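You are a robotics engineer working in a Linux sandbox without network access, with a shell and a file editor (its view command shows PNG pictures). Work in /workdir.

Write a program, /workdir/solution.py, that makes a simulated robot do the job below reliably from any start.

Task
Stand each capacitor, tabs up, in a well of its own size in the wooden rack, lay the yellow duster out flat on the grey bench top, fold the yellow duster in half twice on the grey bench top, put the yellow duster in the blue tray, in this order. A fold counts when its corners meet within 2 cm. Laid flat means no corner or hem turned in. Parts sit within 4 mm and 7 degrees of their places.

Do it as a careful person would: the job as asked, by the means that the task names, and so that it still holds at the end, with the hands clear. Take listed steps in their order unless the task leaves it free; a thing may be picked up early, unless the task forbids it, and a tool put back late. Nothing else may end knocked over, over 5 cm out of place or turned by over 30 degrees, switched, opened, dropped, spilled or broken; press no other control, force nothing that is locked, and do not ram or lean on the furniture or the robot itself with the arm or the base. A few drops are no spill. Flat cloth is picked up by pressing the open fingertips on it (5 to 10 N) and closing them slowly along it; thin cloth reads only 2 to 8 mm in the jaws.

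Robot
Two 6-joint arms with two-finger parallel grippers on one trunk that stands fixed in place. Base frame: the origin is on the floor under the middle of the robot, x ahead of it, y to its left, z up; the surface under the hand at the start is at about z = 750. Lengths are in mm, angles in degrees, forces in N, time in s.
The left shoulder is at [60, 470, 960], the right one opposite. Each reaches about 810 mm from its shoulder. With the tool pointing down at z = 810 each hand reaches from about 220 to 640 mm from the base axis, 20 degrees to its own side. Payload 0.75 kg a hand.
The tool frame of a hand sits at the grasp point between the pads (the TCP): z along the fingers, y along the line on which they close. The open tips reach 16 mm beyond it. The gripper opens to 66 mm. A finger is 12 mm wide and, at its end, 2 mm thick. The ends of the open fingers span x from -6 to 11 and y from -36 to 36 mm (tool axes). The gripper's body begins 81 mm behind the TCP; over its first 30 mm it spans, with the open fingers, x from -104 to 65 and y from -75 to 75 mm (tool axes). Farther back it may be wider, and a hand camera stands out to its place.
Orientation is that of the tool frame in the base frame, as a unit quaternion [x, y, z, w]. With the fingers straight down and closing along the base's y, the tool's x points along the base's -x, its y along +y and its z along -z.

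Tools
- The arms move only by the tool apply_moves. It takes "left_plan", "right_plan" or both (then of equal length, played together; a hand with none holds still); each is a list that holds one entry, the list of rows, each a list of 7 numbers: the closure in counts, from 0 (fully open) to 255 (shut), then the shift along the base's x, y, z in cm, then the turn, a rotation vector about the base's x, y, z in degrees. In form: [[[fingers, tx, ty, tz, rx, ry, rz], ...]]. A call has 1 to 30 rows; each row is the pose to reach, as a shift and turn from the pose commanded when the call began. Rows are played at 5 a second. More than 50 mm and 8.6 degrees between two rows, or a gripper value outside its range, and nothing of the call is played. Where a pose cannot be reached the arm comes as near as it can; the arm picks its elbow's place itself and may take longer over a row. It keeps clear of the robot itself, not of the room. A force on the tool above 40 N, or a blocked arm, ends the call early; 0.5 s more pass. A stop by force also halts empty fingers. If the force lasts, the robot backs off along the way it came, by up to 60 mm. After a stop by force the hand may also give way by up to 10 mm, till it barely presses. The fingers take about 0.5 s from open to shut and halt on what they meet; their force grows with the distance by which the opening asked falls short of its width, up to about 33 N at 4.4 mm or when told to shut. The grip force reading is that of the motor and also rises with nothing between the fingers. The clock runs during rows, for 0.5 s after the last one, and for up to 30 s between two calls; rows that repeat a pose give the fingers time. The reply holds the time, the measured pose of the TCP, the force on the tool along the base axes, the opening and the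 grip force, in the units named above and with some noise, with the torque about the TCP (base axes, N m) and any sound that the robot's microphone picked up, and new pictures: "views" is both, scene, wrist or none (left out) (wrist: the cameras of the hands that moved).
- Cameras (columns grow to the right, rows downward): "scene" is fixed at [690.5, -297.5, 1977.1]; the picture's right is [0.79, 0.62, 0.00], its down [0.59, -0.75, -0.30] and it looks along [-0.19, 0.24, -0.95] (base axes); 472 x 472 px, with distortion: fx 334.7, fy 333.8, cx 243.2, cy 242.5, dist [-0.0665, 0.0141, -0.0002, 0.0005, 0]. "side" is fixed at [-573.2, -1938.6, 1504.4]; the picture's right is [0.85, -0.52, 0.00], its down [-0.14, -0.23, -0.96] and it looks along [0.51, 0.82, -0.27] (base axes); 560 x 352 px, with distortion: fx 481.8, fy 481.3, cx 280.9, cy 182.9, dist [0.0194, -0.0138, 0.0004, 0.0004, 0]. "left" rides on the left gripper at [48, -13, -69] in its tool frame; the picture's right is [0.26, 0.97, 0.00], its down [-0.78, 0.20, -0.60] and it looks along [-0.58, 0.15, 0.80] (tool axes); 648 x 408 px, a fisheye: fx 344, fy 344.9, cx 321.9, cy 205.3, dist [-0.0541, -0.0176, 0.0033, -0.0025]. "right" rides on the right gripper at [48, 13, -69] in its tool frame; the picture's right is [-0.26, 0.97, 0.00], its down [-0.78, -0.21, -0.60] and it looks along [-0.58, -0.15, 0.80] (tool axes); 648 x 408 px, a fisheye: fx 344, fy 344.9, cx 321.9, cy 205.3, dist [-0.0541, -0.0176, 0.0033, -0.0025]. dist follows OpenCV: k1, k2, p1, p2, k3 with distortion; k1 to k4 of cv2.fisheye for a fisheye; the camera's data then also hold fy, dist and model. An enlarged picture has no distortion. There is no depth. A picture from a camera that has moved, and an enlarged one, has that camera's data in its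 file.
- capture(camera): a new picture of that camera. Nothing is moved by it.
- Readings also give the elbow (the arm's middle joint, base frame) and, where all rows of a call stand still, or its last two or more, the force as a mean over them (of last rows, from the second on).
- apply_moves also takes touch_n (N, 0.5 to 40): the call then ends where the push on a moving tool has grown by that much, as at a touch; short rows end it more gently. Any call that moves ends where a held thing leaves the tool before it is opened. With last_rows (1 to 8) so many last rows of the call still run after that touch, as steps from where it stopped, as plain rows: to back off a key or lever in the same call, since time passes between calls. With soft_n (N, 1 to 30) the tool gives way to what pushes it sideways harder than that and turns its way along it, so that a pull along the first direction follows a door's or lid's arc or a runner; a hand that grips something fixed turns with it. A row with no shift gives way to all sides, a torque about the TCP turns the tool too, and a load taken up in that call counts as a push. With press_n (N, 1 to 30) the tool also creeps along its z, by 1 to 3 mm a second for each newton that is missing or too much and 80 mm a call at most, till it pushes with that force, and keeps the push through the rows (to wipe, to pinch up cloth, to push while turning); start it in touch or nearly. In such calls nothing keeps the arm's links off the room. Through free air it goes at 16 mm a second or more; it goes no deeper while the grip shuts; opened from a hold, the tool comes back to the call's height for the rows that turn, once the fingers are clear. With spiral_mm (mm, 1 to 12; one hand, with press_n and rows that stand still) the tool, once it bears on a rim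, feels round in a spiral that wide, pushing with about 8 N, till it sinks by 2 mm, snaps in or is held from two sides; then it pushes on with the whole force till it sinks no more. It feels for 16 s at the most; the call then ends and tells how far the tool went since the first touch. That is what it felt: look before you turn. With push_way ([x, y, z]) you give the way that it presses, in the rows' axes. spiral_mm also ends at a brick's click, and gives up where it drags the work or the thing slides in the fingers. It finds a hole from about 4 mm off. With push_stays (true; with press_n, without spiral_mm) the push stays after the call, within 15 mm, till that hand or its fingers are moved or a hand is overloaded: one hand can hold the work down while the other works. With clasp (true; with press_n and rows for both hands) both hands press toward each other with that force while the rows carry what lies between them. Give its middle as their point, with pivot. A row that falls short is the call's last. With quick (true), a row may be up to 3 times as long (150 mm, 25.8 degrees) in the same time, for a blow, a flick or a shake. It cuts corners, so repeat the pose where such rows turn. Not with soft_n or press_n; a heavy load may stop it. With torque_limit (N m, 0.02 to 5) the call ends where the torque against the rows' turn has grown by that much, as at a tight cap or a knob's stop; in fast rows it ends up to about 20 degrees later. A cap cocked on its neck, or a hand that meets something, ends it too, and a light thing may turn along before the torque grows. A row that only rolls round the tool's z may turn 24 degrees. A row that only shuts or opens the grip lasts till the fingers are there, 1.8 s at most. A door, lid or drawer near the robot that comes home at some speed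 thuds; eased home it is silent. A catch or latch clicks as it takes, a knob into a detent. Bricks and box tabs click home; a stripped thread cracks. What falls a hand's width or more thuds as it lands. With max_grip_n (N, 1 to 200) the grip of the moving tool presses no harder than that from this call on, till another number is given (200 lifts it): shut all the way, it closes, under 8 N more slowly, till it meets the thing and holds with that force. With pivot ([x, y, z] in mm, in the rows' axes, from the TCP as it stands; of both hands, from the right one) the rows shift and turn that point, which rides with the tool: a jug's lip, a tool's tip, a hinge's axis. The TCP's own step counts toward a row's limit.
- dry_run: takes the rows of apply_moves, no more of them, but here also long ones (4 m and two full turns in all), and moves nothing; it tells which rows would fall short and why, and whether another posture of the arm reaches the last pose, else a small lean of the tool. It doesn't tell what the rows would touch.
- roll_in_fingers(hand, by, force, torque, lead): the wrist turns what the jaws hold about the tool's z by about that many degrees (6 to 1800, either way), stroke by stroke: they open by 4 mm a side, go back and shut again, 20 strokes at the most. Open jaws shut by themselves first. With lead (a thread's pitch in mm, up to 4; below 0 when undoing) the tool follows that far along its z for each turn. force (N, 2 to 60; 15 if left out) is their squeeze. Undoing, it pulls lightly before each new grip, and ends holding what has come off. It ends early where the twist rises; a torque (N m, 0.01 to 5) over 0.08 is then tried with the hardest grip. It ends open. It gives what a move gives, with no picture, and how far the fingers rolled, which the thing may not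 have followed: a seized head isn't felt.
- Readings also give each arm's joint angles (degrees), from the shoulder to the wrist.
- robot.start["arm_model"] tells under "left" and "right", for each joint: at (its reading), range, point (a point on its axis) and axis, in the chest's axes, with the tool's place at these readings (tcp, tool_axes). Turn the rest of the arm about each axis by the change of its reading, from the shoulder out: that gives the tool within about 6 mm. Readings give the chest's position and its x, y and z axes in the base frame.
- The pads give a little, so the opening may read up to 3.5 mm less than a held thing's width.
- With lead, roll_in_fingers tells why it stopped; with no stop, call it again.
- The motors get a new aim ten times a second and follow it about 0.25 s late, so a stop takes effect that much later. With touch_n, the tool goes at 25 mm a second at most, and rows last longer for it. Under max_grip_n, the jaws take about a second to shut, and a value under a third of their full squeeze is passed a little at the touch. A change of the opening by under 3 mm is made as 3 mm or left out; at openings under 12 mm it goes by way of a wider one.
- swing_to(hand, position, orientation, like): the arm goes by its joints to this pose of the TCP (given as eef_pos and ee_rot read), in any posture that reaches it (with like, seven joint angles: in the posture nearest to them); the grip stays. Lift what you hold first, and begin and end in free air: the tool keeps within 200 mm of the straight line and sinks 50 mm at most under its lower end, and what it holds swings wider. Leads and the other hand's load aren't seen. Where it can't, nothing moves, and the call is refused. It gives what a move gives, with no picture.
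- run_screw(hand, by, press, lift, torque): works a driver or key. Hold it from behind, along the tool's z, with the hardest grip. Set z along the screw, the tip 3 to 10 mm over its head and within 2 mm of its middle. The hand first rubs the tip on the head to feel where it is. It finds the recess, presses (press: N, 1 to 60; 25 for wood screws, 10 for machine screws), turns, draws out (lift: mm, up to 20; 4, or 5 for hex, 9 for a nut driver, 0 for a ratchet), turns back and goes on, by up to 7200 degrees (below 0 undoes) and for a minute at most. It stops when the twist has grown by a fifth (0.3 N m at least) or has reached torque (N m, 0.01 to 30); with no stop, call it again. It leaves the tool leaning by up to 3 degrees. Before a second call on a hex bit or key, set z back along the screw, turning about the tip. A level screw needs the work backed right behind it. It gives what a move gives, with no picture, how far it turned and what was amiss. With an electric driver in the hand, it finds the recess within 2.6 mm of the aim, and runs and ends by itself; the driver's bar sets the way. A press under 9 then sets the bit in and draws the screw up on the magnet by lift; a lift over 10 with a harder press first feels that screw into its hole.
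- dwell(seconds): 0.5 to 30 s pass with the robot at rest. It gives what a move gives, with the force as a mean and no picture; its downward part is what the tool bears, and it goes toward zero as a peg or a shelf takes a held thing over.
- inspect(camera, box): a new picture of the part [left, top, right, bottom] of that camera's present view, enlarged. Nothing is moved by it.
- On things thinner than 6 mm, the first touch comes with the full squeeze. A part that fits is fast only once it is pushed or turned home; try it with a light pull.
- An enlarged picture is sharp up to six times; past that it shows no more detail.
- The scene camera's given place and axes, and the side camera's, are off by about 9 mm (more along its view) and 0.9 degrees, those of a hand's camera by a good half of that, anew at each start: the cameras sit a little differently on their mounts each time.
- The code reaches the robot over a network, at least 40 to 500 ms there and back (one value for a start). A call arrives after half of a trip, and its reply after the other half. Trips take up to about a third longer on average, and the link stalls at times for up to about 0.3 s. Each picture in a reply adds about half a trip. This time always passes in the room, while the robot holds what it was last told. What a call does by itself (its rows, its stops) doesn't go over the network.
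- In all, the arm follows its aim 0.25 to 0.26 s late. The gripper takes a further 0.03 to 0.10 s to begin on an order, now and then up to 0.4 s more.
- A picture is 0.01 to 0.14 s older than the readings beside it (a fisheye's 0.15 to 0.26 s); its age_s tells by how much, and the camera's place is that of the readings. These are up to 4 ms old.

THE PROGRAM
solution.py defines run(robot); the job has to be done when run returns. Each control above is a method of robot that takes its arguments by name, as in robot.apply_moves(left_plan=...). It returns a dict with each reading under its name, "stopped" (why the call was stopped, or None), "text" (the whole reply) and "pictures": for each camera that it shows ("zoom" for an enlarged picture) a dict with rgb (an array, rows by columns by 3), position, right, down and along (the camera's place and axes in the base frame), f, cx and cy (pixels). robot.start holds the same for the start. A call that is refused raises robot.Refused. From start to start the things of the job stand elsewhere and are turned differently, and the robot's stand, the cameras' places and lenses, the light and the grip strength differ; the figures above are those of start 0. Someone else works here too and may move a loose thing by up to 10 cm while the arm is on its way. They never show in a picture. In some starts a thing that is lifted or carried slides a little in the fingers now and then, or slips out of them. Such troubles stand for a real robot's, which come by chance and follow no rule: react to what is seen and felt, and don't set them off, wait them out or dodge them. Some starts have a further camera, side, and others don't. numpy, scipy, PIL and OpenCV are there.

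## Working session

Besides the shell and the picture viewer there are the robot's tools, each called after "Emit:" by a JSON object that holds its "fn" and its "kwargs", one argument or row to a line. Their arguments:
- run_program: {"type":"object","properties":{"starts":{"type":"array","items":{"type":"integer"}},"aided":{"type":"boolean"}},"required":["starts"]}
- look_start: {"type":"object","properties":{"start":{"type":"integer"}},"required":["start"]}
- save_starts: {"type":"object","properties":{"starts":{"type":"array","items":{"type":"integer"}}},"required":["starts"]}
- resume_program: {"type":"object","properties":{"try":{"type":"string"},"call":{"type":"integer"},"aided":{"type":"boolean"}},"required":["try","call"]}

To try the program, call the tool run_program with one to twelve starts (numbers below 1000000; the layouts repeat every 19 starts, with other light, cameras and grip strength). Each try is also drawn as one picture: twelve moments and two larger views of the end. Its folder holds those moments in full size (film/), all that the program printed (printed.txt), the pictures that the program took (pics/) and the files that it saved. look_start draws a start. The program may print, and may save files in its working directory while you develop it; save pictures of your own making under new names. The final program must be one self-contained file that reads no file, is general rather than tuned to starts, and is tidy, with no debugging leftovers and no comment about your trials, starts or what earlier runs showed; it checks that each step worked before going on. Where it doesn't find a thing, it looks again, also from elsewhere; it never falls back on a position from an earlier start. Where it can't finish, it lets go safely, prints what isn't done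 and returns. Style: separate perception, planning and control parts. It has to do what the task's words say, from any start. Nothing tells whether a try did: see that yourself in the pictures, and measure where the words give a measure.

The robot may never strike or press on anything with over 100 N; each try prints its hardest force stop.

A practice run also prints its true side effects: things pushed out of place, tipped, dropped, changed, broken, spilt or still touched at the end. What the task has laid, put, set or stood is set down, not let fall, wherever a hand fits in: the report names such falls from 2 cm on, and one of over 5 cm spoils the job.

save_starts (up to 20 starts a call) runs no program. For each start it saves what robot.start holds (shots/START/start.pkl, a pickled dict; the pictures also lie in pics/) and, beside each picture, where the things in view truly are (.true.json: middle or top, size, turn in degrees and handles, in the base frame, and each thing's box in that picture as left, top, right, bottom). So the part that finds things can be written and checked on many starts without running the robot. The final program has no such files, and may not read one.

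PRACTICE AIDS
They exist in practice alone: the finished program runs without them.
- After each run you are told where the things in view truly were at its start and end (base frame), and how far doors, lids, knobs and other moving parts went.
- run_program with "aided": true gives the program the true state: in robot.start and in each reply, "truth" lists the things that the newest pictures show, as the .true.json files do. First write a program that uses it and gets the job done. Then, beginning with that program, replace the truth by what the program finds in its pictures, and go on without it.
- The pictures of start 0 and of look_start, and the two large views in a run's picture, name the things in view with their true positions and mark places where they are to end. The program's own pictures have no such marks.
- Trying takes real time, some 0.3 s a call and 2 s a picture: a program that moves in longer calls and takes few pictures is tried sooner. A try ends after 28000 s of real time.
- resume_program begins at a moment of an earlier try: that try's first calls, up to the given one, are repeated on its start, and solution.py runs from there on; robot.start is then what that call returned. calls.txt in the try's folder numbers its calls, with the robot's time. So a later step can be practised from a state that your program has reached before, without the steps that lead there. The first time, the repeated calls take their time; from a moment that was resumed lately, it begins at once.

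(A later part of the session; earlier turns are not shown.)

```bash
cd /workdir && cat src/gb_duster_plans.py
```

```text
# ======================================================================================================
# Planning: handling the duster
# ======================================================================================================

PLEAT_OPENING, PLEAT_TAIL, PLEAT_DEPTH = 44.0, 10.0, 13.0   # of a pinch at a corner: its width, and its distance from the edges
EDGE_SPAN = DUSTER_SIZE[1] - 2 * (PLEAT_TAIL + PLEAT_OPENING) + 6   # between two such pinches on a short edge


def tip_pose(point, axes):
    return make_pose(np.asarray(point, float) - axes @ TIP, axes)


def tilted_axes(yaw, lean, tilt):
    """Axes of a hand whose fingers are swung to its left by `tilt` degrees."""
    return turn(np.radians(tilt) * heading(np.radians(yaw))) @ tool_axes(yaw, lean)


def degrees_of(vector):
    return float(np.degrees(bearing(vector)))


def hands_gap(first, second, opening=20.0):
    """How near two hands come to each other."""
    points = hand_points(opening)
    return cKDTree(carry(first, points)).query(carry(second, points))[0].min()


def within_reach(model, point, axes):
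    """The pose with the fingertips at `point` that is tilted outward from these axes as little as the arm needs, or None."""
    outward = unit(at_height(point - model.chain.shoulder, 0.0))
    for tilt in np.radians(np.arange(0, 76, 3)):
        pose = tip_pose(point, turn(tilt * np.cross(outward, UP)) @ axes)
        if ease_of(model, pose) > 8:
            return pose
    return None


def carrying_pose(room, arm, point, yaw, lean, tilt=0.0):
    """A pose with the fingertips at `point` or, if something is in the way there, above it."""
    axes = tilted_axes(yaw, lean, tilt)
    for rise in np.arange(0.0, 160.0, 4.0):
        pose = within_reach(arm.model, point + rise * UP, axes)
        if pose is not None and room.clearance(pose, 10.0) > 5:
            return pose
    raise Trouble(f'the {arm.side} hand does not get to {np.round(point)}')


def finely(stops, spacing=45.0):
    """Rows of numbers that begin with a point, with more put in so that the points are `spacing` apart at most."""
    stops = np.array(stops, float)
    rows = [stops[:1]]
    for first, second in zip(stops, stops[1:]):
        rows.append(np.linspace(first, second, int(np.linalg.norm((second - first)[..., :3], axis=-1).max() / spacing) + 2)[1:])
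    return np.concatenate(rows)


def single_route(room, arm, stops):
    """Poses through stops of x, y, z of the fingertips, yaw and lean."""
    return [carrying_pose(room, arm, stop[:3], *stop[3:]) for stop in finely(stops)]


def pair_routes(room, arms, stops):
    """Routes for two hands through stops that each hold x, y, z, yaw, lean and perhaps tilt for both; the hands lean apart as needed."""
    routes = {arm: [] for arm in arms}
    for stop in finely(stops):
        across = np.cross(UP, unit(at_height(stop[1, :3] - stop[0, :3], 0.0)))
        for spread in np.radians(np.arange(0, 41, 4)):
            poses = [carrying_pose(room, arm, each[:3], *each[3:]) for arm, each in zip(arms, stop)]
            poses = [within_reach(arm.model, carry(pose, TIP), turn(way * spread * across) @ pose[:3, :3])
                     for arm, pose, way in zip(arms, poses, (-1, 1))]
            if all(pose is not None for pose in poses) and hands_gap(*poses) > 16:
                break
        else:
            raise Trouble('the hands would meet')
        for arm, pose in zip(arms, poses):
            routes[arm].append(pose)
    return routes


def abreast(x, y, z, lean, yaw=0.0):
    """A stop for the left and the right hand that hold a short edge across `yaw`."""
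    left = EDGE_SPAN / 2 * heading(np.radians(yaw + 90))
    return [np.r_[(x, y, z) + way * left, yaw - 12 * way, lean] for way in (1, -1)]


def joint_route(arm, start, end, count=10):
    """Poses from one near the present pose to another, along which the joints turn evenly."""
    joints = [arm.model.joints_for(start, arm.joints), arm.model.joints_for(end)]
    if joints[0] is None or joints[1] is None:
        raise Trouble(f'the {arm.side} arm does not reach {np.round(end[:3, 3])}')
    return [arm.model.tool(each) for each in np.linspace(*joints, count + 1)[1:]]


@dataclass(eq=False)
class Touch:
    """How a hand comes down on the duster; its fingers close across `yaw`, and it slides by `slide` while it presses."""
    arm: object
    point: np.ndarray
    yaw: float
    lean: float = 0.0
    opening: float = PLEAT_OPENING
    slide: np.ndarray = field(default_factory=lambda: np.zeros(3))
    level: float = CLOTH_Z
    tilt: float = 0.0

    def pose(self, height=0.0, share=0.0):
        axes = tilted_axes(self.yaw, self.lean, self.tilt)
        lower_edge = TIP + (5 * np.clip(self.lean / 10, -1, 1), 0, 0)
        return make_pose(at_height(self.point + share * self.slide, self.level + height) - axes @ lower_edge, axes)

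    def hover(self):
        pose = self.pose(20) @ make_pose((0, 0, -40))
        return within_reach(self.arm.model, carry(pose, TIP), pose[:3, :3])

    def possible(self, room, ease):
        return (all(ease_of(self.arm.model, self.pose(15, share)) > ease for share in (0, 1))
                and all(room.clearance(self.pose(0, share), self.opening) > 3 for share in (0, 0.7))
                and self.hover() is not None and room.clearance(self.hover(), self.opening) > 3)


def fitted(room, touch, play=0.0, least=-40.0):
    """The possible touch that is most like this one in its lean and, within `play` degrees, in its yaw; or None."""
    if room.in_tray(touch.point):
        room, touch = room.with_open_tray(), replace(touch, level=CLOTH_Z + TRAY_FLOOR_Z - BENCH_Z)
    ways = itertools.product(np.arange(-play, play + 1, 8.0), np.arange(-84.0, 85.0, 3.0), (9.0, 3.0))
    for yaw, lean, ease in sorted(ways, key=lambda way: abs(way[0]) + abs(way[1]) - 2 * way[2]):
        changed = replace(touch, yaw=touch.yaw + yaw, lean=touch.lean + lean)
        if least <= changed.lean < 45 and changed.possible(room, ease):
            return changed
    return None


def corner_touch(arm, point, along, inward):
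    """A pinch at the corner `point` that closes `along` one edge, with the hand facing out over that edge."""
    middle = point + along * (PLEAT_TAIL + PLEAT_OPENING / 2) + inward * PLEAT_DEPTH
    return Touch(arm, middle, degrees_of(-inward), 20.0)


def square_to(along, toward):
    """The level direction at right angles to `along` that points to the side of `toward`."""
    across = np.cross(UP, along)
    return across * np.sign(across @ toward)


def outward_touch(room, arms, corner, side):
    """A pinch at a corner that closes along one of its sides and faces out over it, by the hand of that end; or None."""
    along = corner.sides[side]
    inward = square_to(along, corner.inward)
    arm = arms[0] if np.cross(along, inward)[2] < 0 else arms[1]
    return fitted(room, corner_touch(arm, corner.point, along, inward), 24, least=-10.0)


def any_touch(room, arms, point, opening, yaws=()):
    """A pinch at a point by whichever hand gets there best, with one of these yaws if any are given; or None."""
    touches = []
    for arm in arms:
        natural = degrees_of(point - arm.model.chain.shoulder)
        for yaw in yaws or natural + np.array([0, 40, -40, 90, -90]):
            touch = fitted(room, Touch(arm, point, yaw, 5.0, opening))
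            if touch is not None:
                touches.append((abs(touch.lean) + 0.15 * abs(np.degrees(wrapped(np.radians(yaw - natural)))), touch))
    return min(touches, key=lambda each: each[0], default=(0, None))[1]


def lane(room):
    """The near end and the middle line of the strip between the tray and the rack on which the duster is handled."""
    right = carry(room.tray, box_corners(TRAY_SIZE))[:, 1].max()
    left = carry(room.rack, box_corners(RACK_SIZE))[:, 1].min()
    near = max(room.bench[0, 3] - BENCH_SIZE[0] / 2, STAND_FRONT + 58)
    return near, min(right + DUSTER_SIZE[1] / 2 + 18, (right + left) / 2)


def hanging_pose(room, arm):
    """Where a hand holds the duster high enough for the other one to take its lowest corner."""
    return tip_pose((395.0, lane(room)[1] + 25 * (arm.sign - 0.6), 1380.0), tool_axes(-70 * arm.sign, 85))


LOWEST_LEVEL_Z = 925.0                       # a level hand at this height has its camera above the capacitors
LEVEL_YAWS = (95.0, 122.0, 66.0)


def level_hand(arm, point, distance=0.0, yaw=LEVEL_YAWS[0]):
    """A hand that points across the bench from its own side, at a point so far ahead of its TCP."""
    return make_pose(at_height(point, max(point[2], LOWEST_LEVEL_Z)), tool_axes(-yaw * arm.sign, 88)) @ make_pose((0, 0, -distance))


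def workable(room, arm, *poses):
    return all(ease_of(arm.model, pose) > 4 and room.clearance(pose) > 4 for pose in poses)


def side_views(room, arm, point):
    """Poses from which a level hand sees `point` from different sides."""
    poses = []
    for yaw in sorted(LEVEL_YAWS):
        ways = itertools.product(np.linspace(yaw, LEVEL_YAWS[0], 6), (175, 150))
        poses += [next((pose for pose in (level_hand(arm, point, far, way) for way, far in ways) if workable(room, arm, pose)), None)]
    poses = [pose for pose in poses if pose is not None]
    if len(poses) < 2:
        raise Trouble(f'the {arm.side} hand cannot look round the hanging duster')
    return poses


def lowest_grips(room, arm, silhouettes, tip):
    """Where and with which yaw a level hand can grip the lowest tip of the duster; the narrowest way comes first."""
    middle, grips = place_above_tip(silhouettes, tip, max(tip[2] + 19, LOWEST_LEVEL_Z)), []
    for silhouette in silhouettes:
        ends = silhouette.section(middle)
        point = middle + (np.ptp(ends) < 58) * ends.mean() * silhouette.left
        for yaw in np.linspace(abs(degrees_of(middle - silhouette.origin)), LEVEL_YAWS[0], 5):
            if workable(room, arm, level_hand(arm, point, 100, yaw), level_hand(arm, point, -5, yaw)):
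                grips.append((max(np.ptp(ends), 35.0) + 0.1 * abs(yaw - LEVEL_YAWS[0]), point, yaw))
                break
    return [grip[1:] for grip in sorted(grips, key=lambda grip: grip[0])]


def first_touch(room, arms, footprint):
    """How to take up a duster that lies anyhow: at a corner if one shows, else at an outlying part."""
    for corner in footprint.corners():
        along = corner.sides[np.argmax(np.abs(corner.sides[:, 1]))]
        wish = corner_touch(None, corner.point, along, square_to(along, corner.inward))
        touch = any_touch(room, arms, wish.point + 4 * corner.inward, 40.0, (wish.yaw, wish.yaw - 180))
        if corner.likeness > 0.25 and touch is not None:
            return touch
    points = footprint.points[::97]
    inner = points[footprint.value(footprint.depth(), points) > 14]
    reach = flat_distance(inner, footprint.points.mean(0)) - np.maximum(0.0, inner[:, 0] - 480)
    for point in inner[np.argsort(-reach)][::4]:
        touch = any_touch(room, arms, point, 54.0)
        if touch is not None:
            return touch
    raise Trouble('the duster is out of reach')


def apex_touch(room, arms, footprint, keeper):
    """With the duster laid out from its diagonal: a pinch at one of its two tips; or None.

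    It is the tip that a short edge joins to the keeper's corner, or with no keeper the one that lies on top.
    """
    tips = []
    for arm, corner, side in itertools.product(arms, footprint.corners(), (0, 1)):
        way, short, long = at_height(arm.tip - corner.point, 0.0), corner.sides[side], corner.sides[1 - side]
        if corner.likeness > 0.4 and 170 < np.linalg.norm(way) < 305 and unit(way) @ short > 0.93:
            touch = outward_touch(room, arms, corner, side)
            if touch is not None and touch.arm is not arm:
                tips.append((3 * (arm is keeper) + footprint.follows(corner.point + 55 * short + 150 * long, long), touch))
    return max(tips, key=lambda tip: tip[0], default=(0, None))[1]


def far_corner_touches(room, arms, footprint):
    """Pinches at the two corners of a short edge that lies across, on the far side of the duster; or None."""
    corners = [corner for corner in footprint.corners() if corner.true]
    for left, right in itertools.permutations(corners, 2):
        along = unit(right.point - left.point)
        inward = np.cross(along, UP)
        if (-45 < flat_distance(left.point, right.point) - DUSTER_SIZE[1] < 12 and inward[0] < -0.6
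                and min(left.inward @ unit(inward + along), right.inward @ unit(inward - along)) > 0.9):
            touches = [fitted(room, replace(corner_touch(arm, corner.point, way, inward), yaw=degrees_of(-inward) - 12 * arm.sign,
                                            lean=32.0, slide=way * PLEAT_OPENING / 2), 24)
                       for arm, corner, way in zip(arms, (left, right), (along, -along))]
            if all(touches) and hands_gap(*(touch.pose(0, 1) for touch in touches)) > 12:
                return touches
    return None


def pair_fitted(room, choices, play):
    """The first of several choices of two touches that both hands can make at once."""
    for choice in choices:
        touches = [fitted(room, touch, play) for touch in choice]
        if all(touches) and min(hands_gap(*(touch.pose(0, share) for touch in touches)) for share in (0, 1)) > 12:
            return touches
    raise Trouble('the hands do not get to their places on the duster')


def far_edge_touches(room, arms):
    """Where the pleats on a short edge are set down and opened, as far out as the duster's length needs."""
    near, middle = lane(room)
    return pair_fitted(room, ([Touch(arm, np.array([near + x, middle + arm.sign * (EDGE_SPAN / 2 - 3), CLOTH_Z]), -12.0 * arm.sign, 36.0,
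                                     slide=np.array([4, arm.sign * 0.75 * PLEAT_OPENING, 0])) for arm in arms]
                              for x in range(372, 280, -12)), 24)


def smoothing_touches(room, arms, footprint):
    """Strokes near the far corners of the open duster that draw it smooth, and wholly onto the bench."""
    near, middle = lane(room)
    points = footprint.points
    far, aside = np.percentile(points[:, 0], 99), np.median(points[:, 1])
    shift = np.array([np.clip(near + 12 - np.percentile(points[:, 0], 0.3), 14, 70), np.clip(middle - aside, -30, 30), 0])
    return pair_fitted(room, ([Touch(arm, np.array([far - back, aside + arm.sign * (DUSTER_SIZE[1] / 2 - inset), CLOTH_Z]),
                                     -24.0 * arm.sign, 28.0, 40.0, shift + (0, 12 * arm.sign, 0)) for arm in arms]
                              for back in (30, 50, 75, 100) for inset in (32, 52)), 24)


def first_fold_touches(room, arms, footprint):
    """Pinches at the middles of the long edges."""
    right, left = footprint.halving_points(footprint.frame()[0][:3, 0], (13, 13))
    yaw = degrees_of(left - right)
    return pair_fitted(room, ([Touch(arms[0], left, yaw - 180, 12.0, 47.0), Touch(arms[1], right, yaw, lean, 47.0)]
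                              for lean in (12.0, 24.0)), 0)


TOW, TOW_LEAD = 88.0, 5.0                    # how far the halved duster is towed, and by how much the towing hand leads


def second_fold_touches(room, arms, footprint):
    """Pinches through both layers, at the middle of the first crease and at that of the open edge."""
    far, near = footprint.halving_points(footprint.frame()[0][:3, 1], (17, 13))
    yaw = degrees_of(far - near)
    touches = pair_fitted(room, ([Touch(arms[0], far, yaw, 3.0, 60.0), Touch(arms[1], near, yaw, lean, 48.0)]
                                 for lean in (22.0, 26.0, 30.0, 34.0)), 0)
    return [replace(touch, slide=TOW * unit(far - near)) for touch in touches]


def towing_pose(touch, share, height=6.0, lead=TOW_LEAD):
    pose = touch.pose(height, share)
    pose = within_reach(touch.arm.model, carry(pose, TIP) + lead * unit(touch.slide), pose[:3, :3])
    if pose is None:
        raise Trouble('the duster lies too far out')
    return pose


def crease_routes(room, touches, travel, path, slack=0.0):
    """Routes for the hands that hold a crease which is to be laid down in the direction `travel`.

    A stop of the path has x, y and z of the crease's middle, how far each hand's fingers are tilted back, and the share
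    of their lean that the hands keep.
    """
    between = carry(touches[0].pose(), TIP) - carry(touches[1].pose(), TIP)
    along = square_to(travel, between)
    half, swing = (np.linalg.norm(between) - slack) / 2 * along, np.degrees(wrapped(bearing(along) - bearing(between)))
    backs = [-np.sign(heading(np.radians(touch.yaw + 90)) @ travel) for touch in touches]
    stops = [[np.r_[stop[:3] + way * half, touch.yaw + swing, touch.lean * stop[5], back * tilt]
              for touch, way, back, tilt in zip(touches, (1, -1), backs, stop[3:5])] for stop in np.array(path, float)]
    return pair_routes(room, [touch.arm for touch in touches], stops)


FIRST_HANG_X = 248.0
# Ahead of the place where the halves hang: x, z, and the tilt of the fingers. The hems touch down at a low angle.
FIRST_LAY = ((0, 951, 35), (22, 940, 58), (50, 921, 58), (80, 894, 58), (175, 800, 35), (207, 770, 22), (215, 765, 20))
# To the left of the lane's middle: y, z, the tilts of both hands, and the share of their lean.
SECOND_LAY = ((120, 910, 0, 30, 1), (120, 907, 5, 42, 0.45), (120, 905, 10, 55, 0), (105, 875, 10, 58, 0), (65, 840, 5, 58, 0),
              (12, 800, 0, 55, 0), (-22, 774, 0, 50, 0), (-30, 768, 0, 48, 0))


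def first_fold_routes(room, touches):
    """The routes that lift the duster till its halves hang together, and those that lay them down away from the robot."""
    x, y = (touches[0].point[0] + touches[1].point[0]) / 2, lane(room)[1]
    rise = ((x, 790, 0), (x - 10, 860, 0), (x - 60, 950, 0), (FIRST_HANG_X, FIRST_LAY[0][1], 0))
    lay = np.array(FIRST_LAY) + (FIRST_HANG_X, 0, 0)
    return [crease_routes(room, touches, AHEAD, [(x, y, z, tilt, tilt, 1) for x, z, tilt in path]) for path in (rise, lay)]


def second_fold_routes(room, touches):
    """The same for the halved duster, which is laid down toward the tray."""
    x, y, _ = (touches[0].point + touches[1].point) / 2
    lay = [(x, lane(room)[1] + aside, *rest) for aside, *rest in SECOND_LAY]
    rise = [(x + TOW, y, 790, 0, 0, 1), (x + TOW, y + 5, 830, 0, 5, 1), (x + 0.7 * TOW, y + 30, 915, 0, 15, 1), *lay[:3]]
    return [crease_routes(room, touches, RIGHTWARD, path, slack=3.0) for path in (rise, lay[2:])]


def crease_touches(room, arms, footprint):
    """The right hand's grip round the middle of the folded duster's right edge."""
    pose, _ = footprint.frame()
    point = footprint.chord(pose[:3, 3], pose[:3, 1])[0] + 12 * pose[:3, 1]
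    touch = fitted(room, Touch(arms[1], point, degrees_of(pose[:3, 0]), 5.0, 34.0, tilt=9.0))
    if touch is None:
        raise Trouble('the folded duster is out of reach')
    return [touch]


def tray_route(room, touch):
    """The way on which the folded duster is drawn by its right edge over the tray's rim, and let down inside."""
    turned = wrapped(yaw_of(room.tray), np.pi / 2)
    half = np.abs(carry(level_pose(0, 0, 0, yaw_of(room.tray) - turned), TRAY_SIZE / 2))[1]
    tray = level_pose(*room.tray[:2, 3], 0.0, turned)
    way = np.array([(-10, half + 25, 815), (0, half - 25, 815), (0, 30, 790), (0, -75, 768)])
    way = way[min(3, np.sum(way[:, 1] > carry(inverse(tray), touch.point)[1] - 20)):]
    start = np.r_[at_height(touch.point, touch.level + 37) + (10, -20, 0), touch.yaw, 5]
    return single_route(room.with_open_tray(), touch.arm, [start] + [np.r_[carry(tray, stop), np.degrees(turned), 5] for stop in way])
```

```bash
cd /workdir && cat src/h_control.py src/l_spreading.py
```

```text
# ======================================================================================================
# Control
# ======================================================================================================

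ROW_TIME, MOST_ROWS = 0.2, 30
ROW_SHIFT, ROW_TURN = 48.0, np.radians(8.3)
STIFFNESS = np.array([43.0, 265.0, 227.0, 10.0, 37.0, 10.4])  # of the joints, in N m per radian


class Friction:
    """Learns how far from its aim each joint comes to rest: it sags under its load and drags against its motion."""

    def __init__(self):
        # For each joint, in degrees: offset, sag per N m, drag, drag per N m.
        self.terms = np.array([[0, 0, 0.12, 0], [0, 0.11, 0.2, 0.075], [0, 0.05, 0.15, 0.06]] + [[0, 0, 0.25, 0]] * 3)
        self.spread = np.tile(np.diag(np.array([0.15, 0.04, 0.1, 0.02]) ** 2), (6, 1, 1))

    @staticmethod
    def _factors(torques, ways):
        return np.stack([np.ones(6), torques, -ways, -ways * np.abs(torques)], 1)

    def lag(self, torques, ways):
        return np.radians(np.sum(self._factors(torques, ways) * self.terms, 1))

    def learn(self, torques, ways, lag, travel):
        """Takes in the lag of those joints that came to rest after moving."""
        misses = np.degrees(lag - self.lag(torques, ways))
        for i, factors in enumerate(self._factors(torques, ways)):
            if abs(ways[i]) > 0.9 and abs(misses[i]) < 1.5:
                self.spread[i] += np.diag([1.0, 0, 0.3, 0]) * (0.02 + 0.002 * min(np.degrees(travel), 30)) ** 2
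                gain = self.spread[i] @ factors / (factors @ self.spread[i] @ factors + 0.06 ** 2)
                self.terms[i] += gain * misses[i]
                self.terms[i, 2:] = np.maximum(self.terms[i, 2:], 0.0)
                self.spread[i] -= np.outer(gain, factors @ self.spread[i])

    def expect_new_load(self):
        self.spread[:, 0, 0] += np.array([0, 0.3, 0.2, 0.1, 0.2, 0]) ** 2


class Arm:
    """What is known of one arm: its readings, the pose that it was last told, and its grip."""

    def __init__(self, side, start):
        self.side = side
        self.model, self.friction = ArmModel(side, start), Friction()
        self.frame = View(start['pictures'][side])
        self.bench_colour = bench_colour(self.frame)
        self.command, self.guessed = None, False
        self.closure = 0.0
        self.read(start)

    def read(self, reply):
        joints = np.radians(np.array(reply[self.side + '_joint angles'])[Chain.JOINTS])
        pose, jacobian, _ = self.model.chain.forward(joints)
        miss, shifts = reply[self.side + '_eef_pos'] - pose[:3, 3], jacobian[:3]
        self.joints = joints + shifts.T @ np.linalg.solve(shifts @ shifts.T + 150 ** 2 * np.eye(3), miss)
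        self.opening = reply[self.side + '_gripper_width']
        self.grip_force = reply[self.side + '_gripper_force']

    @property
    def pose(self):
        return self.model.tool(self.joints)

    @property
    def position(self):
        return self.pose[:3, 3]

    @property
    def tip(self):
        return carry(self.pose, TIP)

    @property
    def sign(self):
        """The way along y to this arm's own side."""
        return 1 if self.side == 'left' else -1

    def joints_along(self, poses):
        track, joints = [], self.joints
        least = min(np.radians(1), self.model.chain.margin(joints) - np.radians(0.5))
        for pose in poses:
            joints = self.model.joints_for(pose, joints)
            if joints is None or self.model.chain.margin(joints) < least:
                raise Trouble(f'the {self.side} arm does not reach {np.round(pose[:3, 3])}')
            track.append(joints)
        return np.array(track)

    def aims_along(self, track):
        """Joint aims that make up for sag and drag, and the way in which each joint moves last."""
        aims, ways, former = [], np.zeros(6), self.joints
        for joints in track:
            step = joints - former
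            ways = np.where(np.abs(step) > np.radians(0.015), np.sign(step), ways)
            former = np.where(np.abs(step) > np.radians(0.015), joints, former)
            aims.append(joints - self.friction.lag(self.model.chain.weight_torques(joints), ways))
        return aims, ways

    def resting_aim(self, joints):
        """The aim under which the joints stay where they are without creeping."""
        return joints - self.friction.lag(self.model.chain.weight_torques(joints), np.zeros(6))

    def pressing_aim(self, joints, force):
        """The aim under which the fingertips, held up at these joints, press down with this force."""
        pose, jacobian, _ = self.model.chain.forward(joints)
        torques = -force * (jacobian[:3].T + np.cross(jacobian[3:].T, pose[:3, :3] @ TIP)) @ UP / 1000
        lag = self.friction.lag(self.model.chain.weight_torques(joints), np.clip(torques / 0.3, -1, 1))
        return joints + torques / STIFFNESS - lag

    def row(self, command, closure):
        swing = turn_vector(command[:3, :3] @ self.command[:3, :3].T)
        return [float(value) for value in np.r_[closure, (command[:3, 3] - self.command[:3, 3]) / 10, np.degrees(swing)]]


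def closure_for(opening):
    return float(np.clip(255 * (1 - opening / FULL_OPENING), 0, 255))


def separation(first, second):
    """Distance and angle between two poses."""
    return np.linalg.norm(first[:3, 3] - second[:3, 3]), np.linalg.norm(turn_vector(first[:3, :3] @ second[:3, :3].T))


def timed_rows(routes, speed, spin):
    """The poses, row by row, along routes of equally many poses, played together with a gentle start and end."""
    legs = np.array([[separation(a, b) for a, b in zip(route, route[1:])] for route in routes]).max(0)
    ends = np.r_[0, np.cumsum(np.maximum(legs[:, 0] / speed, np.degrees(legs[:, 1]) / spin) + 1e-6)]
    count = int(np.ceil(ends[-1] / ROW_TIME + (0.9 if ends[-1] > 0.05 else 0)))
    paces = np.minimum(1.0, np.minimum(np.arange(1, count + 1), np.arange(count, 0, -1)) / 2)
    marks = np.interp(np.cumsum(paces) / paces.sum() * ends[-1], ends, np.arange(len(ends)))
    spots = [(min(int(mark), len(legs) - 1), mark - min(int(mark), len(legs) - 1)) for mark in marks]
    return [[blend(route[leg], route[leg + 1], share) for leg, share in spots] for route in routes]


def within_row_limits(starts, commands):
    """The rows of commands for several arms, with more put in wherever a step would be too long."""
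    rows, former = [], starts
    for row in zip(*commands):
        steps = np.array([separation(a, b) for a, b in zip(former, row)]) / (ROW_SHIFT, ROW_TURN)
        parts = int(steps.max()) + 1
        rows += [[blend(a, b, (i + 1) / parts) for a, b in zip(former, row)] for i in range(parts)]
        former = row
    return rows


class Rig:
    """The robot's two arms and its cameras. Poses are true ones, as far as the arms' models know."""

    def __init__(self, robot):
        self.robot = robot
        self.left, self.right = self.arms = tuple(Arm(side, robot.start) for side in ('left', 'right'))
        scene = View(robot.start['pictures']['scene'])
        self.scene_pose, self.scene_given, self.scene_colour = scene.pose, scene.pose, bench_colour(scene)
        self.scene_frame = scene

    def other(self, arm):
        return self.right if arm is self.left else self.left

    def _call(self, control, **arguments):
        reply = getattr(self.robot, control)(**arguments)
        if 'left_joint angles' in reply:
            for arm in self.arms:
                arm.read(reply)
        return reply

    def _swing(self, arm, joints):
        command = arm.model.chain.pose(arm.resting_aim(joints))
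        reply = self._call('swing_to', hand=arm.side, position=command[:3, 3].tolist(),
                           orientation=Rotation.from_matrix(command[:3, :3]).as_quat().tolist(),
                           like=np.insert(np.degrees(joints), 2, 0.0).tolist())
        arm.command, arm.guessed = None if reply['stopped'] else command, False

    def know_command(self, arm):
        """Rows count from the pose last told, which a stop or a press changes; a swing on the spot sets it anew."""
        for _ in range(3):
            if arm.command is None or arm.guessed:
                try:
                    self._swing(arm, arm.joints)
                except self.robot.Refused:        # too near to the other hand: a guess has to do till they are apart
                    if arm.command is None:
                        arm.command, arm.guessed = arm.model.chain.pose(arm.resting_aim(arm.joints)), True
                    return
        if arm.command is None:
            raise Trouble(f'the {arm.side} arm is held up')

    def _play(self, arms, rows, closures=None, **options):
        """Plays rows of commands; gives the last reply."""
        calls = -(-len(rows) // MOST_ROWS)
        for part in np.array_split(np.arange(len(rows)), calls):
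            plans = {arm.side + '_plan': [[arm.row(rows[k][i], arm.closure if closures is None else closures[k][i])
                                           for k in part]] for i, arm in enumerate(arms)}
            reply = self._call('apply_moves', **plans, **options)
            for i, arm in enumerate(arms):
                arm.command = None if reply['stopped'] else rows[part[-1]][i]
            if reply['stopped']:
                break
        return reply

    def move(self, routes, speed=160.0, spin=36.0, free=True):
        """Takes each arm through its list of poses; with `free` nothing is to hold the hands back."""
        arms = list(routes)
        for arm in arms:
            self.know_command(arm)
        timed = timed_rows([[arm.pose] + list(routes[arm]) for arm in arms], speed, spin)
        tracks = [arm.joints_along(poses) for arm, poses in zip(arms, timed)]
        plans = [arm.aims_along(track) for arm, track in zip(arms, tracks)]
        commands = [[arm.model.chain.pose(aim) for aim in aims + [aims[-1], arm.resting_aim(track[-1])]]
                    for arm, track, (aims, _) in zip(arms, tracks, plans)]
        before = [arm.joints for arm in arms]
        reply = self._play(arms, within_row_limits([arm.command for arm in arms], commands))
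        if reply['stopped']:
            raise Trouble(reply['stopped'])
        for arm, track, (aims, ways), was in zip(arms, tracks, plans, before):
            if np.abs(arm.joints - track[-1]).max() > np.radians(1.4 if free else 4.0):
                arm.command = None                # the robot has changed the order, to keep clear of itself
            elif free:
                moved = np.abs(arm.joints - was) > np.radians(0.08)
                arm.friction.learn(arm.model.chain.weight_torques(arm.joints), ways * moved,
                                   arm.joints - aims[-1], np.abs(track[-1] - was).max())

    def go(self, arm, *poses, **manner):
        self.move({arm: poses}, **manner)

    def settle(self, arm, pose, tolerance=0.5, tries=4):
        """Corrects the hand's pose till it is within `tolerance` mm."""
        for _ in range(tries):
            distance, angle = separation(arm.pose, pose)
            if distance + 60 * angle < tolerance:
                return
            self.go(arm, pose, speed=60)

    def press(self, routes, forces, openings=None):
        """Takes the fingertips through these poses, one to a row, pressing down with this force, or with a force each.

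        `openings` holds the grips' opening for each row, or an opening each.
        """
        arms = list(routes)
        for arm in arms:
            self.know_command(arm)
        commands = [[arm.model.chain.pose(arm.pressing_aim(joints, force)) for joints in arm.joints_along(routes[arm])]
                    for arm, force in zip(arms, np.broadcast_to(forces, len(arms)))]
        rows = within_row_limits([arm.command for arm in arms], commands)
        closures = [[arm.closure for arm in arms]] * len(rows)
        if openings is not None:
            closures[-len(openings):] = [[closure_for(each) for each in np.broadcast_to(row, len(arms))] for row in openings]
        for arm, closure in zip(arms, closures[-1]):
            arm.closure = closure
        return self._play(arms, rows, closures)

    def grip(self, openings, rows=1, **options):
        """Sets the openings of the hands, which stand still, over so many rows."""
        arms = list(openings)
        for arm in arms:
            self.know_command(arm)
        closures = np.linspace([arm.closure for arm in arms], [closure_for(openings[arm]) for arm in arms], rows + 1)[1:]
        for arm, closure in zip(arms, closures[-1]):
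            arm.closure = closure
        self._play(arms, [[arm.command for arm in arms]] * rows, closures, **options)

    def look(self, arm, points=None):
        """A picture from a hand's camera, enlarged round `points` if they are given."""
        if points is None:
            view = View(self._call('capture', camera=arm.side)['pictures'][arm.side])
            arm.bench_colour = bench_colour(view, arm.bench_colour)
            arm.joints = arm.model.joints_behind(view, arm.joints)
            pose = arm.pose @ arm.model.seat
        else:
            box = arm.frame.placed(arm.pose @ arm.model.seat).box_round(points)
            view = View(self._call('inspect', camera=arm.side, box=box)['pictures']['zoom'])
            arm.bench_colour = bench_colour(view, arm.bench_colour)
            pose = arm.pose @ arm.model.seat @ inverse(arm.model.chain.pose(arm.joints) @ arm.model.mount) @ view.pose
        view.rgb *= GREY / arm.bench_colour
        return view.placed(pose)

    def overview(self, points=None):
        """A picture from the scene camera, enlarged round `points` if they are given."""
        if points is None:
            view = View(self._call('capture', camera='scene')['pictures']['scene'])
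        else:
            box = self.scene_frame.placed(self.scene_pose).box_round(points)
            view = View(self._call('inspect', camera='scene', box=box)['pictures']['zoom'])
        self.scene_colour = bench_colour(view, self.scene_colour)
        view.rgb *= GREY / self.scene_colour
        return view.placed(self.scene_pose @ inverse(self.scene_given) @ view.pose)


# ======================================================================================================
# The job: looking at the duster, and what the fingers do on it
# ======================================================================================================

def look_at_duster(rig, room, level=CLOTH_Z, view=None):
    """The duster's footprint from the scene camera; the hands' cameras fill in what their arms hide."""
    def masked(view, hidden):
        return view, hidden | view.covered_by(np.vstack([rack_points(room.rack, 2), at_height(rack_points(room.rack, 2), BENCH_Z)]))

    view = view or rig.overview()
    whole = Footprint([masked(view, hidden_by_arms(rig, view))], Grid(at_level(room.bench, level), BENCH_SIZE + (60, 0), 3.0))
    if not whole.cloth.any():
        raise Trouble('the duster is not in sight')
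    low, high = whole.points.min(0) - 45, whole.points.max(0) + 45
    grid = Grid(make_pose((low + high) / 2), high - low, 1.0)
    view = rig.overview(np.vstack(whole.outlines)[:, None] + circle(25, 8)[0])
    pictures = [masked(view, hidden_by_arms(rig, view))]
    footprint = Footprint(pictures, grid)
    if len(footprint.unseen_border()) > 20:
        footprint = Footprint(pictures + [masked(*hand_view(rig, arm)) for arm in rig.arms], grid)
    return footprint


def holds_cloth(arm):
    return arm.closure == closure_for(0) and arm.opening > 0.9


def check_holds(*arms):
    if not all(holds_cloth(arm) for arm in arms):
        raise Trouble('the duster is not in the fingers')


def carry_duster(rig, routes, speed=150.0):
    rig.move(routes, speed=speed, spin=40.0, free=False)
    check_holds(*routes)


def high_pose(arm, pose, height=TRAVEL_Z):
    """The pose above this one from which an empty hand passes over everything."""
    tip = carry(pose, TIP)
    high = within_reach(arm.model, at_height(tip, max(height, tip[2])), pose[:3, :3])
    return pose if high is None else high


def go_empty(rig, goals):
    """Takes empty hands to these poses, over the things on the bench."""
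    rig.move({arm: [high_pose(arm, arm.pose), *joint_route(arm, high_pose(arm, arm.pose), high_pose(arm, pose)), pose]
              for arm, pose in goals.items()}, speed=220.0, spin=55.0)


def stand_back(rig, *arms):
    for arm in arms or rig.arms:
        arm.closure = min(arm.closure, closure_for(30))
    go_empty(rig, {arm: resting_pose(arm.side) for arm in arms or rig.arms})


def look_afresh(rig, room, level=CLOTH_Z):
    """Takes the hands out of the way, follows the tray and the rack if these have been moved, and finds the duster."""
    stand_back(rig)
    view = rig.overview()
    follow_furniture(rig, room, view)
    return look_at_duster(rig, room, level, view)


def hover(rig, touches):
    for touch in touches:
        touch.arm.closure = closure_for(touch.opening)
    go_empty(rig, {touch.arm: touch.hover() for touch in touches})


def aim(rig, touches, footprint, window=80):
    """Takes the hands over their places, and corrects these by their own cameras; tells if the duster is still there."""
    hover(rig, touches)
    drifts = [footprint.drift(*hand_view(rig, touch.arm), touch.point, window) for touch in touches]
    seen = [drift for drift in drifts if drift is not None]
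    for touch, drift in zip(touches, drifts if seen else ()):
        touch.point = touch.point + (seen[0] if drift is None else drift)
    return bool(seen)


def press_on(rig, touches, force):
    rig.move({touch.arm: [touch.pose(15), touch.pose(4)] for touch in touches}, speed=80, free=False)
    rig.press({touch.arm: [touch.pose()] * 3 for touch in touches}, force)


def slide_along(rig, touches, shares, force, openings=None):
    return rig.press({touch.arm: [touch.pose(0, share) for share in shares] for touch in touches}, force, openings)


def gather(rig, touches, force):
    """Closes the pressed fingertips slowly along the duster, and eases the push so that they shut on the pleats."""
    rows = np.outer(np.linspace(1, 0, 9)[1:], [touch.opening for touch in touches])
    for _ in range(4):                       # a call ends early when the cloth gives way between the fingers
        rows = rows[min(len(rows) - 1, np.sum(rows.max(1) > max(touch.arm.opening for touch in touches) - 2)):]
        if not slide_along(rig, touches, ramp(-rows[:, 0], -touches[0].opening, -18), force, rows)['stopped']:
            break
    for lighter in (2, -1):
        slide_along(rig, touches, [1] * 3, lighter)


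def pinch_up(rig, touches, force):
    """Gathers a pleat in each hand, and lifts the pleats a little."""
    press_on(rig, touches, force)
    gather(rig, touches, force)
    carry_duster(rig, {touch.arm: [touch.pose(12, 1)] for touch in touches}, speed=30)


def lift_off(rig, *arms):
    rig.move({arm: [high_pose(arm, shifted(arm.pose, 22 * (UP - arm.pose[:3, 2])), 0.0)] for arm in arms}, speed=100, free=False)


def open_pleats(rig, touches):
    """Sets the pleats down, and opens the pressed fingers to draw them flat."""
    press_on(rig, touches, 4)
    opening = touches[0].opening
    slide_along(rig, touches, np.r_[np.linspace(0, 1, 7)[1:], 1, 1], 4, np.r_[np.linspace(8, opening, 6)[1:], [opening] * 3])
    rig.press({touch.arm: [touch.arm.pose] * 2 for touch in touches}, 0)
    lift_off(rig, *(touch.arm for touch in touches))


def drag(rig, touches):
    """Slides the duster along under the pressed fingertips."""
    hover(rig, touches)
    press_on(rig, touches, 2)
    rows = int(max(np.linalg.norm(touch.slide) for touch in touches) / 9) + 2
    slide_along(rig, touches, np.r_[np.linspace(0, 1, rows)[1:], 1, 1], 2)
    lift_off(rig, *(touch.arm for touch in touches))


def release(rig, *arms):
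    rig.grip({arm: 30.0 for arm in arms})
    lift_off(rig, *arms)


# ======================================================================================================
# The job: laying the duster out flat
# ======================================================================================================

def hang_up(rig, room, arm):
    """Lifts the duster by one hand till it hangs free, while the other one makes ready below."""
    other, pose = rig.other(arm), hanging_pose(room, arm)
    other.closure = 0.0
    start = high_pose(arm, arm.pose, 900.0)
    carry_duster(rig, {arm: [start, *joint_route(arm, start, pose)]}, speed=180)
    go_empty(rig, {other: side_views(room, other, arm.tip - 430 * UP)[0]})


def look_at_hang(rig, room, holder):
    """The free hand looks at the hanging duster from several sides; gives its silhouettes and its lowest tip."""
    arm, tip = rig.other(holder), holder.tip - 430 * UP
    for _ in range(2):
        silhouettes, poses = [], side_views(room, arm, tip)
        for pose in min((poses, poses[::-1]), key=lambda order: separation(order[0], arm.pose)[1]):
            rig.go(arm, pose, speed=200, spin=45)
            silhouettes.append(Silhouette(*hand_view(rig, arm), holder.tip))
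        tip, former = lowest_tip(silhouettes, holder.tip), tip
        if tip[2] < former[2] + 60:
            break
    return silhouettes, tip


def take_lowest_corner(rig, room, holder):
    """The free hand grips the corner that hangs lowest; after a miss it comes from another side."""
    arm, tried = rig.other(holder), []
    for _ in range(3):
        grips = lowest_grips(room, arm, *look_at_hang(rig, room, holder))
        if not grips:
            break
        point, yaw = min(grips, key=lambda grip: any(abs(grip[1] - former) < 20 for former in tried))
        rig.go(arm, level_hand(arm, point, 100, yaw), speed=200, spin=45)
        rig.go(arm, level_hand(arm, point, -5, yaw), speed=90)
        rig.grip({arm: 0.0})
        if holds_cloth(arm):
            return
        arm.closure = 0.0
        tried.append(yaw)
        rig.go(arm, level_hand(arm, point, 130, yaw))
    raise Trouble('the fingers miss the lowest corner')


def hold_level(rig, room, holder, x, z, yaws):
    """Brings the two hands, one above the other, to the same height, with the duster just slack between them."""
    arms, middle = rig.arms, lane(room)[1] + 20
    span = 0.93 * np.linalg.norm(holder.tip - rig.other(holder).tip)
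    half_way = {arm: np.r_[x - 40, middle + arm.sign * 0.35 * span, z + 70 + (0.33 if arm is holder else -0.33) * span,
                           -75 * arm.sign, 65] for arm in arms}
    stops = [[np.r_[arm.tip, degrees_of(arm.pose[:3, 2]), 85] for arm in arms], [half_way[arm] for arm in arms],
             [np.r_[x, middle + arm.sign * span / 2, z, yaw, 35] for arm, yaw in zip(arms, yaws)]]
    carry_duster(rig, pair_routes(room, arms, stops))
    return span


def hold_by_diagonal(rig, room, holder):
    """Passes the duster from hand to hand till they hold opposite corners; gives the upper hand, and how often it was passed."""
    for passes in range(5):
        hang_up(rig, room, holder)
        take_lowest_corner(rig, room, holder)
        if np.linalg.norm(rig.left.tip - rig.right.tip) > 0.78 * np.hypot(*DUSTER_SIZE):
            return holder, passes
        hold_level(rig, room, holder, lane(room)[0] + 140, 1100.0, (-55, 55))
        rig.grip({holder: FULL_OPENING})
        rig.go(holder, shifted(holder.pose, (0, 120 * holder.sign, 30)))
        holder = rig.other(holder)
    raise Trouble('the duster does not hang out')


def lay_from_diagonal(rig, room, holder, keeper):
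    """Lays the duster down as two triangles whose tips trail; gives the pinch for one of these, and the footprint."""
    near, middle = lane(room)
    yaws = [(10 if arm is keeper else -55) * arm.sign for arm in rig.arms]
    span = hold_level(rig, room, holder, near + 220, 1060.0, yaws)
    right = middle - (235 if keeper is rig.left else 205)
    path = ((220, 1060, 35), (310, 1010, 35), (290, 950, 30), (190, 880, 20), (90, 815, 10), (20, 775, 5))
    carry_duster(rig, pair_routes(room, rig.arms, [
        [(near + x, right + (arm is rig.left) * span, z, yaw, lean) for arm, yaw in zip(rig.arms, yaws)] for x, z, lean in path]))
    footprint = look_at_duster(rig, room)
    touch = apex_touch(room, rig.arms, footprint, keeper)
    if touch is None:
        raise Trouble('no third corner of the duster lies open')
    return touch, footprint


def raise_edge(rig, room):
    """Lifts the duster by the short edge between the hands till it hangs free."""
    (near, middle), (left, right) = lane(room), rig.arms
    centre, yaw = (left.tip + right.tip) / 2, degrees_of(left.tip - right.tip) - 90
    start = [np.r_[arm.tip + 30 * UP, degrees_of(arm.pose[:3, 1]) - 90, 25] for arm in rig.arms]
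    stops = [start, abreast(*centre[:2], 880, 35, 0.7 * yaw), abreast(near + 140, middle, 1060, 55, 0.1 * yaw),
             abreast(near + 12, middle, 1150, 70)]
    carry_duster(rig, pair_routes(room, rig.arms, stops))


def lay_away(rig, room):
    """Lays the hanging duster out away from the robot, after a stroke over the bench that unrolls its free corners."""
    near, middle = lane(room)

    def along(*path):
        return pair_routes(room, rig.arms, [abreast(near + x, middle, z, lean) for x, z, lean in path])

    carry_duster(rig, along((12, 1150, 70), (30, 1110, 70), (110, 1050, 70), (330, 1030, 70), (300, 1100, 72), (240, 1150, 72), (12, 1150, 70)), 200)
    touches = far_edge_touches(room, rig.arms)
    end = touches[0].point[0] - near
    carry_duster(rig, along((12, 1150, 70), (22, 1118, 70), (52, 1080, 70), (end - 170, 945, 60), (end - 45, 810, 42), (end - 10, 775, 38)), 130)
    open_pleats(rig, touches)
    drag(rig, smoothing_touches(room, rig.arms, look_afresh(rig, room)))


def take_by_short_edge(rig, room, footprint):
    """Gets from any heap to a pleat in each hand, at the two ends of a short edge.

    Only a pleat that was pinched on a flat corner lets that corner lie flat again, so it takes two such.
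    """
    touch = first_touch(room, rig.arms, footprint)
    hover(rig, [touch])
    pinch_up(rig, [touch], 7)
    for lays in range(5):
        holder, passes = hold_by_diagonal(rig, room, touch.arm)
        keeper = holder if lays > 0 and passes == 0 else None
        touch, footprint = lay_from_diagonal(rig, room, holder, keeper)
        other = rig.other(touch.arm)
        release(rig, *([touch.arm] if other is keeper else rig.arms))
        if other is not keeper:
            stand_back(rig, other)
        if not aim(rig, [touch], footprint):
            raise Trouble('the duster is not where it was')
        pinch_up(rig, [touch], 7)
        if other is keeper:
            return
    raise Trouble('the duster does not open out')


def put_down(rig, room):
    """Lets the duster down on the bench anyhow, if a hand holds it."""
    holder = max(filter(holds_cloth, rig.arms), key=lambda arm: arm.tip[2], default=None)
    if holder is not None:
        other, (near, middle), sign = rig.other(holder), lane(room), holder.sign
        rig.grip({other: FULL_OPENING})
        stand_back(rig, other)
        route = single_route(room, holder, [(near + 240, middle - 70 * sign, 1220, -50 * sign, 60),
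                                            (near + 45, middle + 100 * sign, 775, -50 * sign, 10)])
        start = high_pose(holder, holder.pose, 900.0)
        rig.move({holder: [start, *joint_route(holder, start, route[0]), *route]}, free=False)
        release(rig, holder)


def lay_out_flat(rig, room):
    for attempt in range(8):
        try:
            put_down(rig, room)
            footprint = look_afresh(rig, room)
            if lies_flat(footprint):
                return
            touches = far_corner_touches(room, rig.arms, footprint) if attempt % 3 else None
            if touches is None:
                take_by_short_edge(rig, room, footprint)
            elif aim(rig, touches, footprint):
                pinch_up(rig, touches, 7)
            else:
                continue
            raise_edge(rig, room)
            lay_away(rig, room)
        except Trouble as trouble:
            print(f'Taking the duster up anew: {trouble}.')
    raise Trouble('the duster does not lie flat')
```

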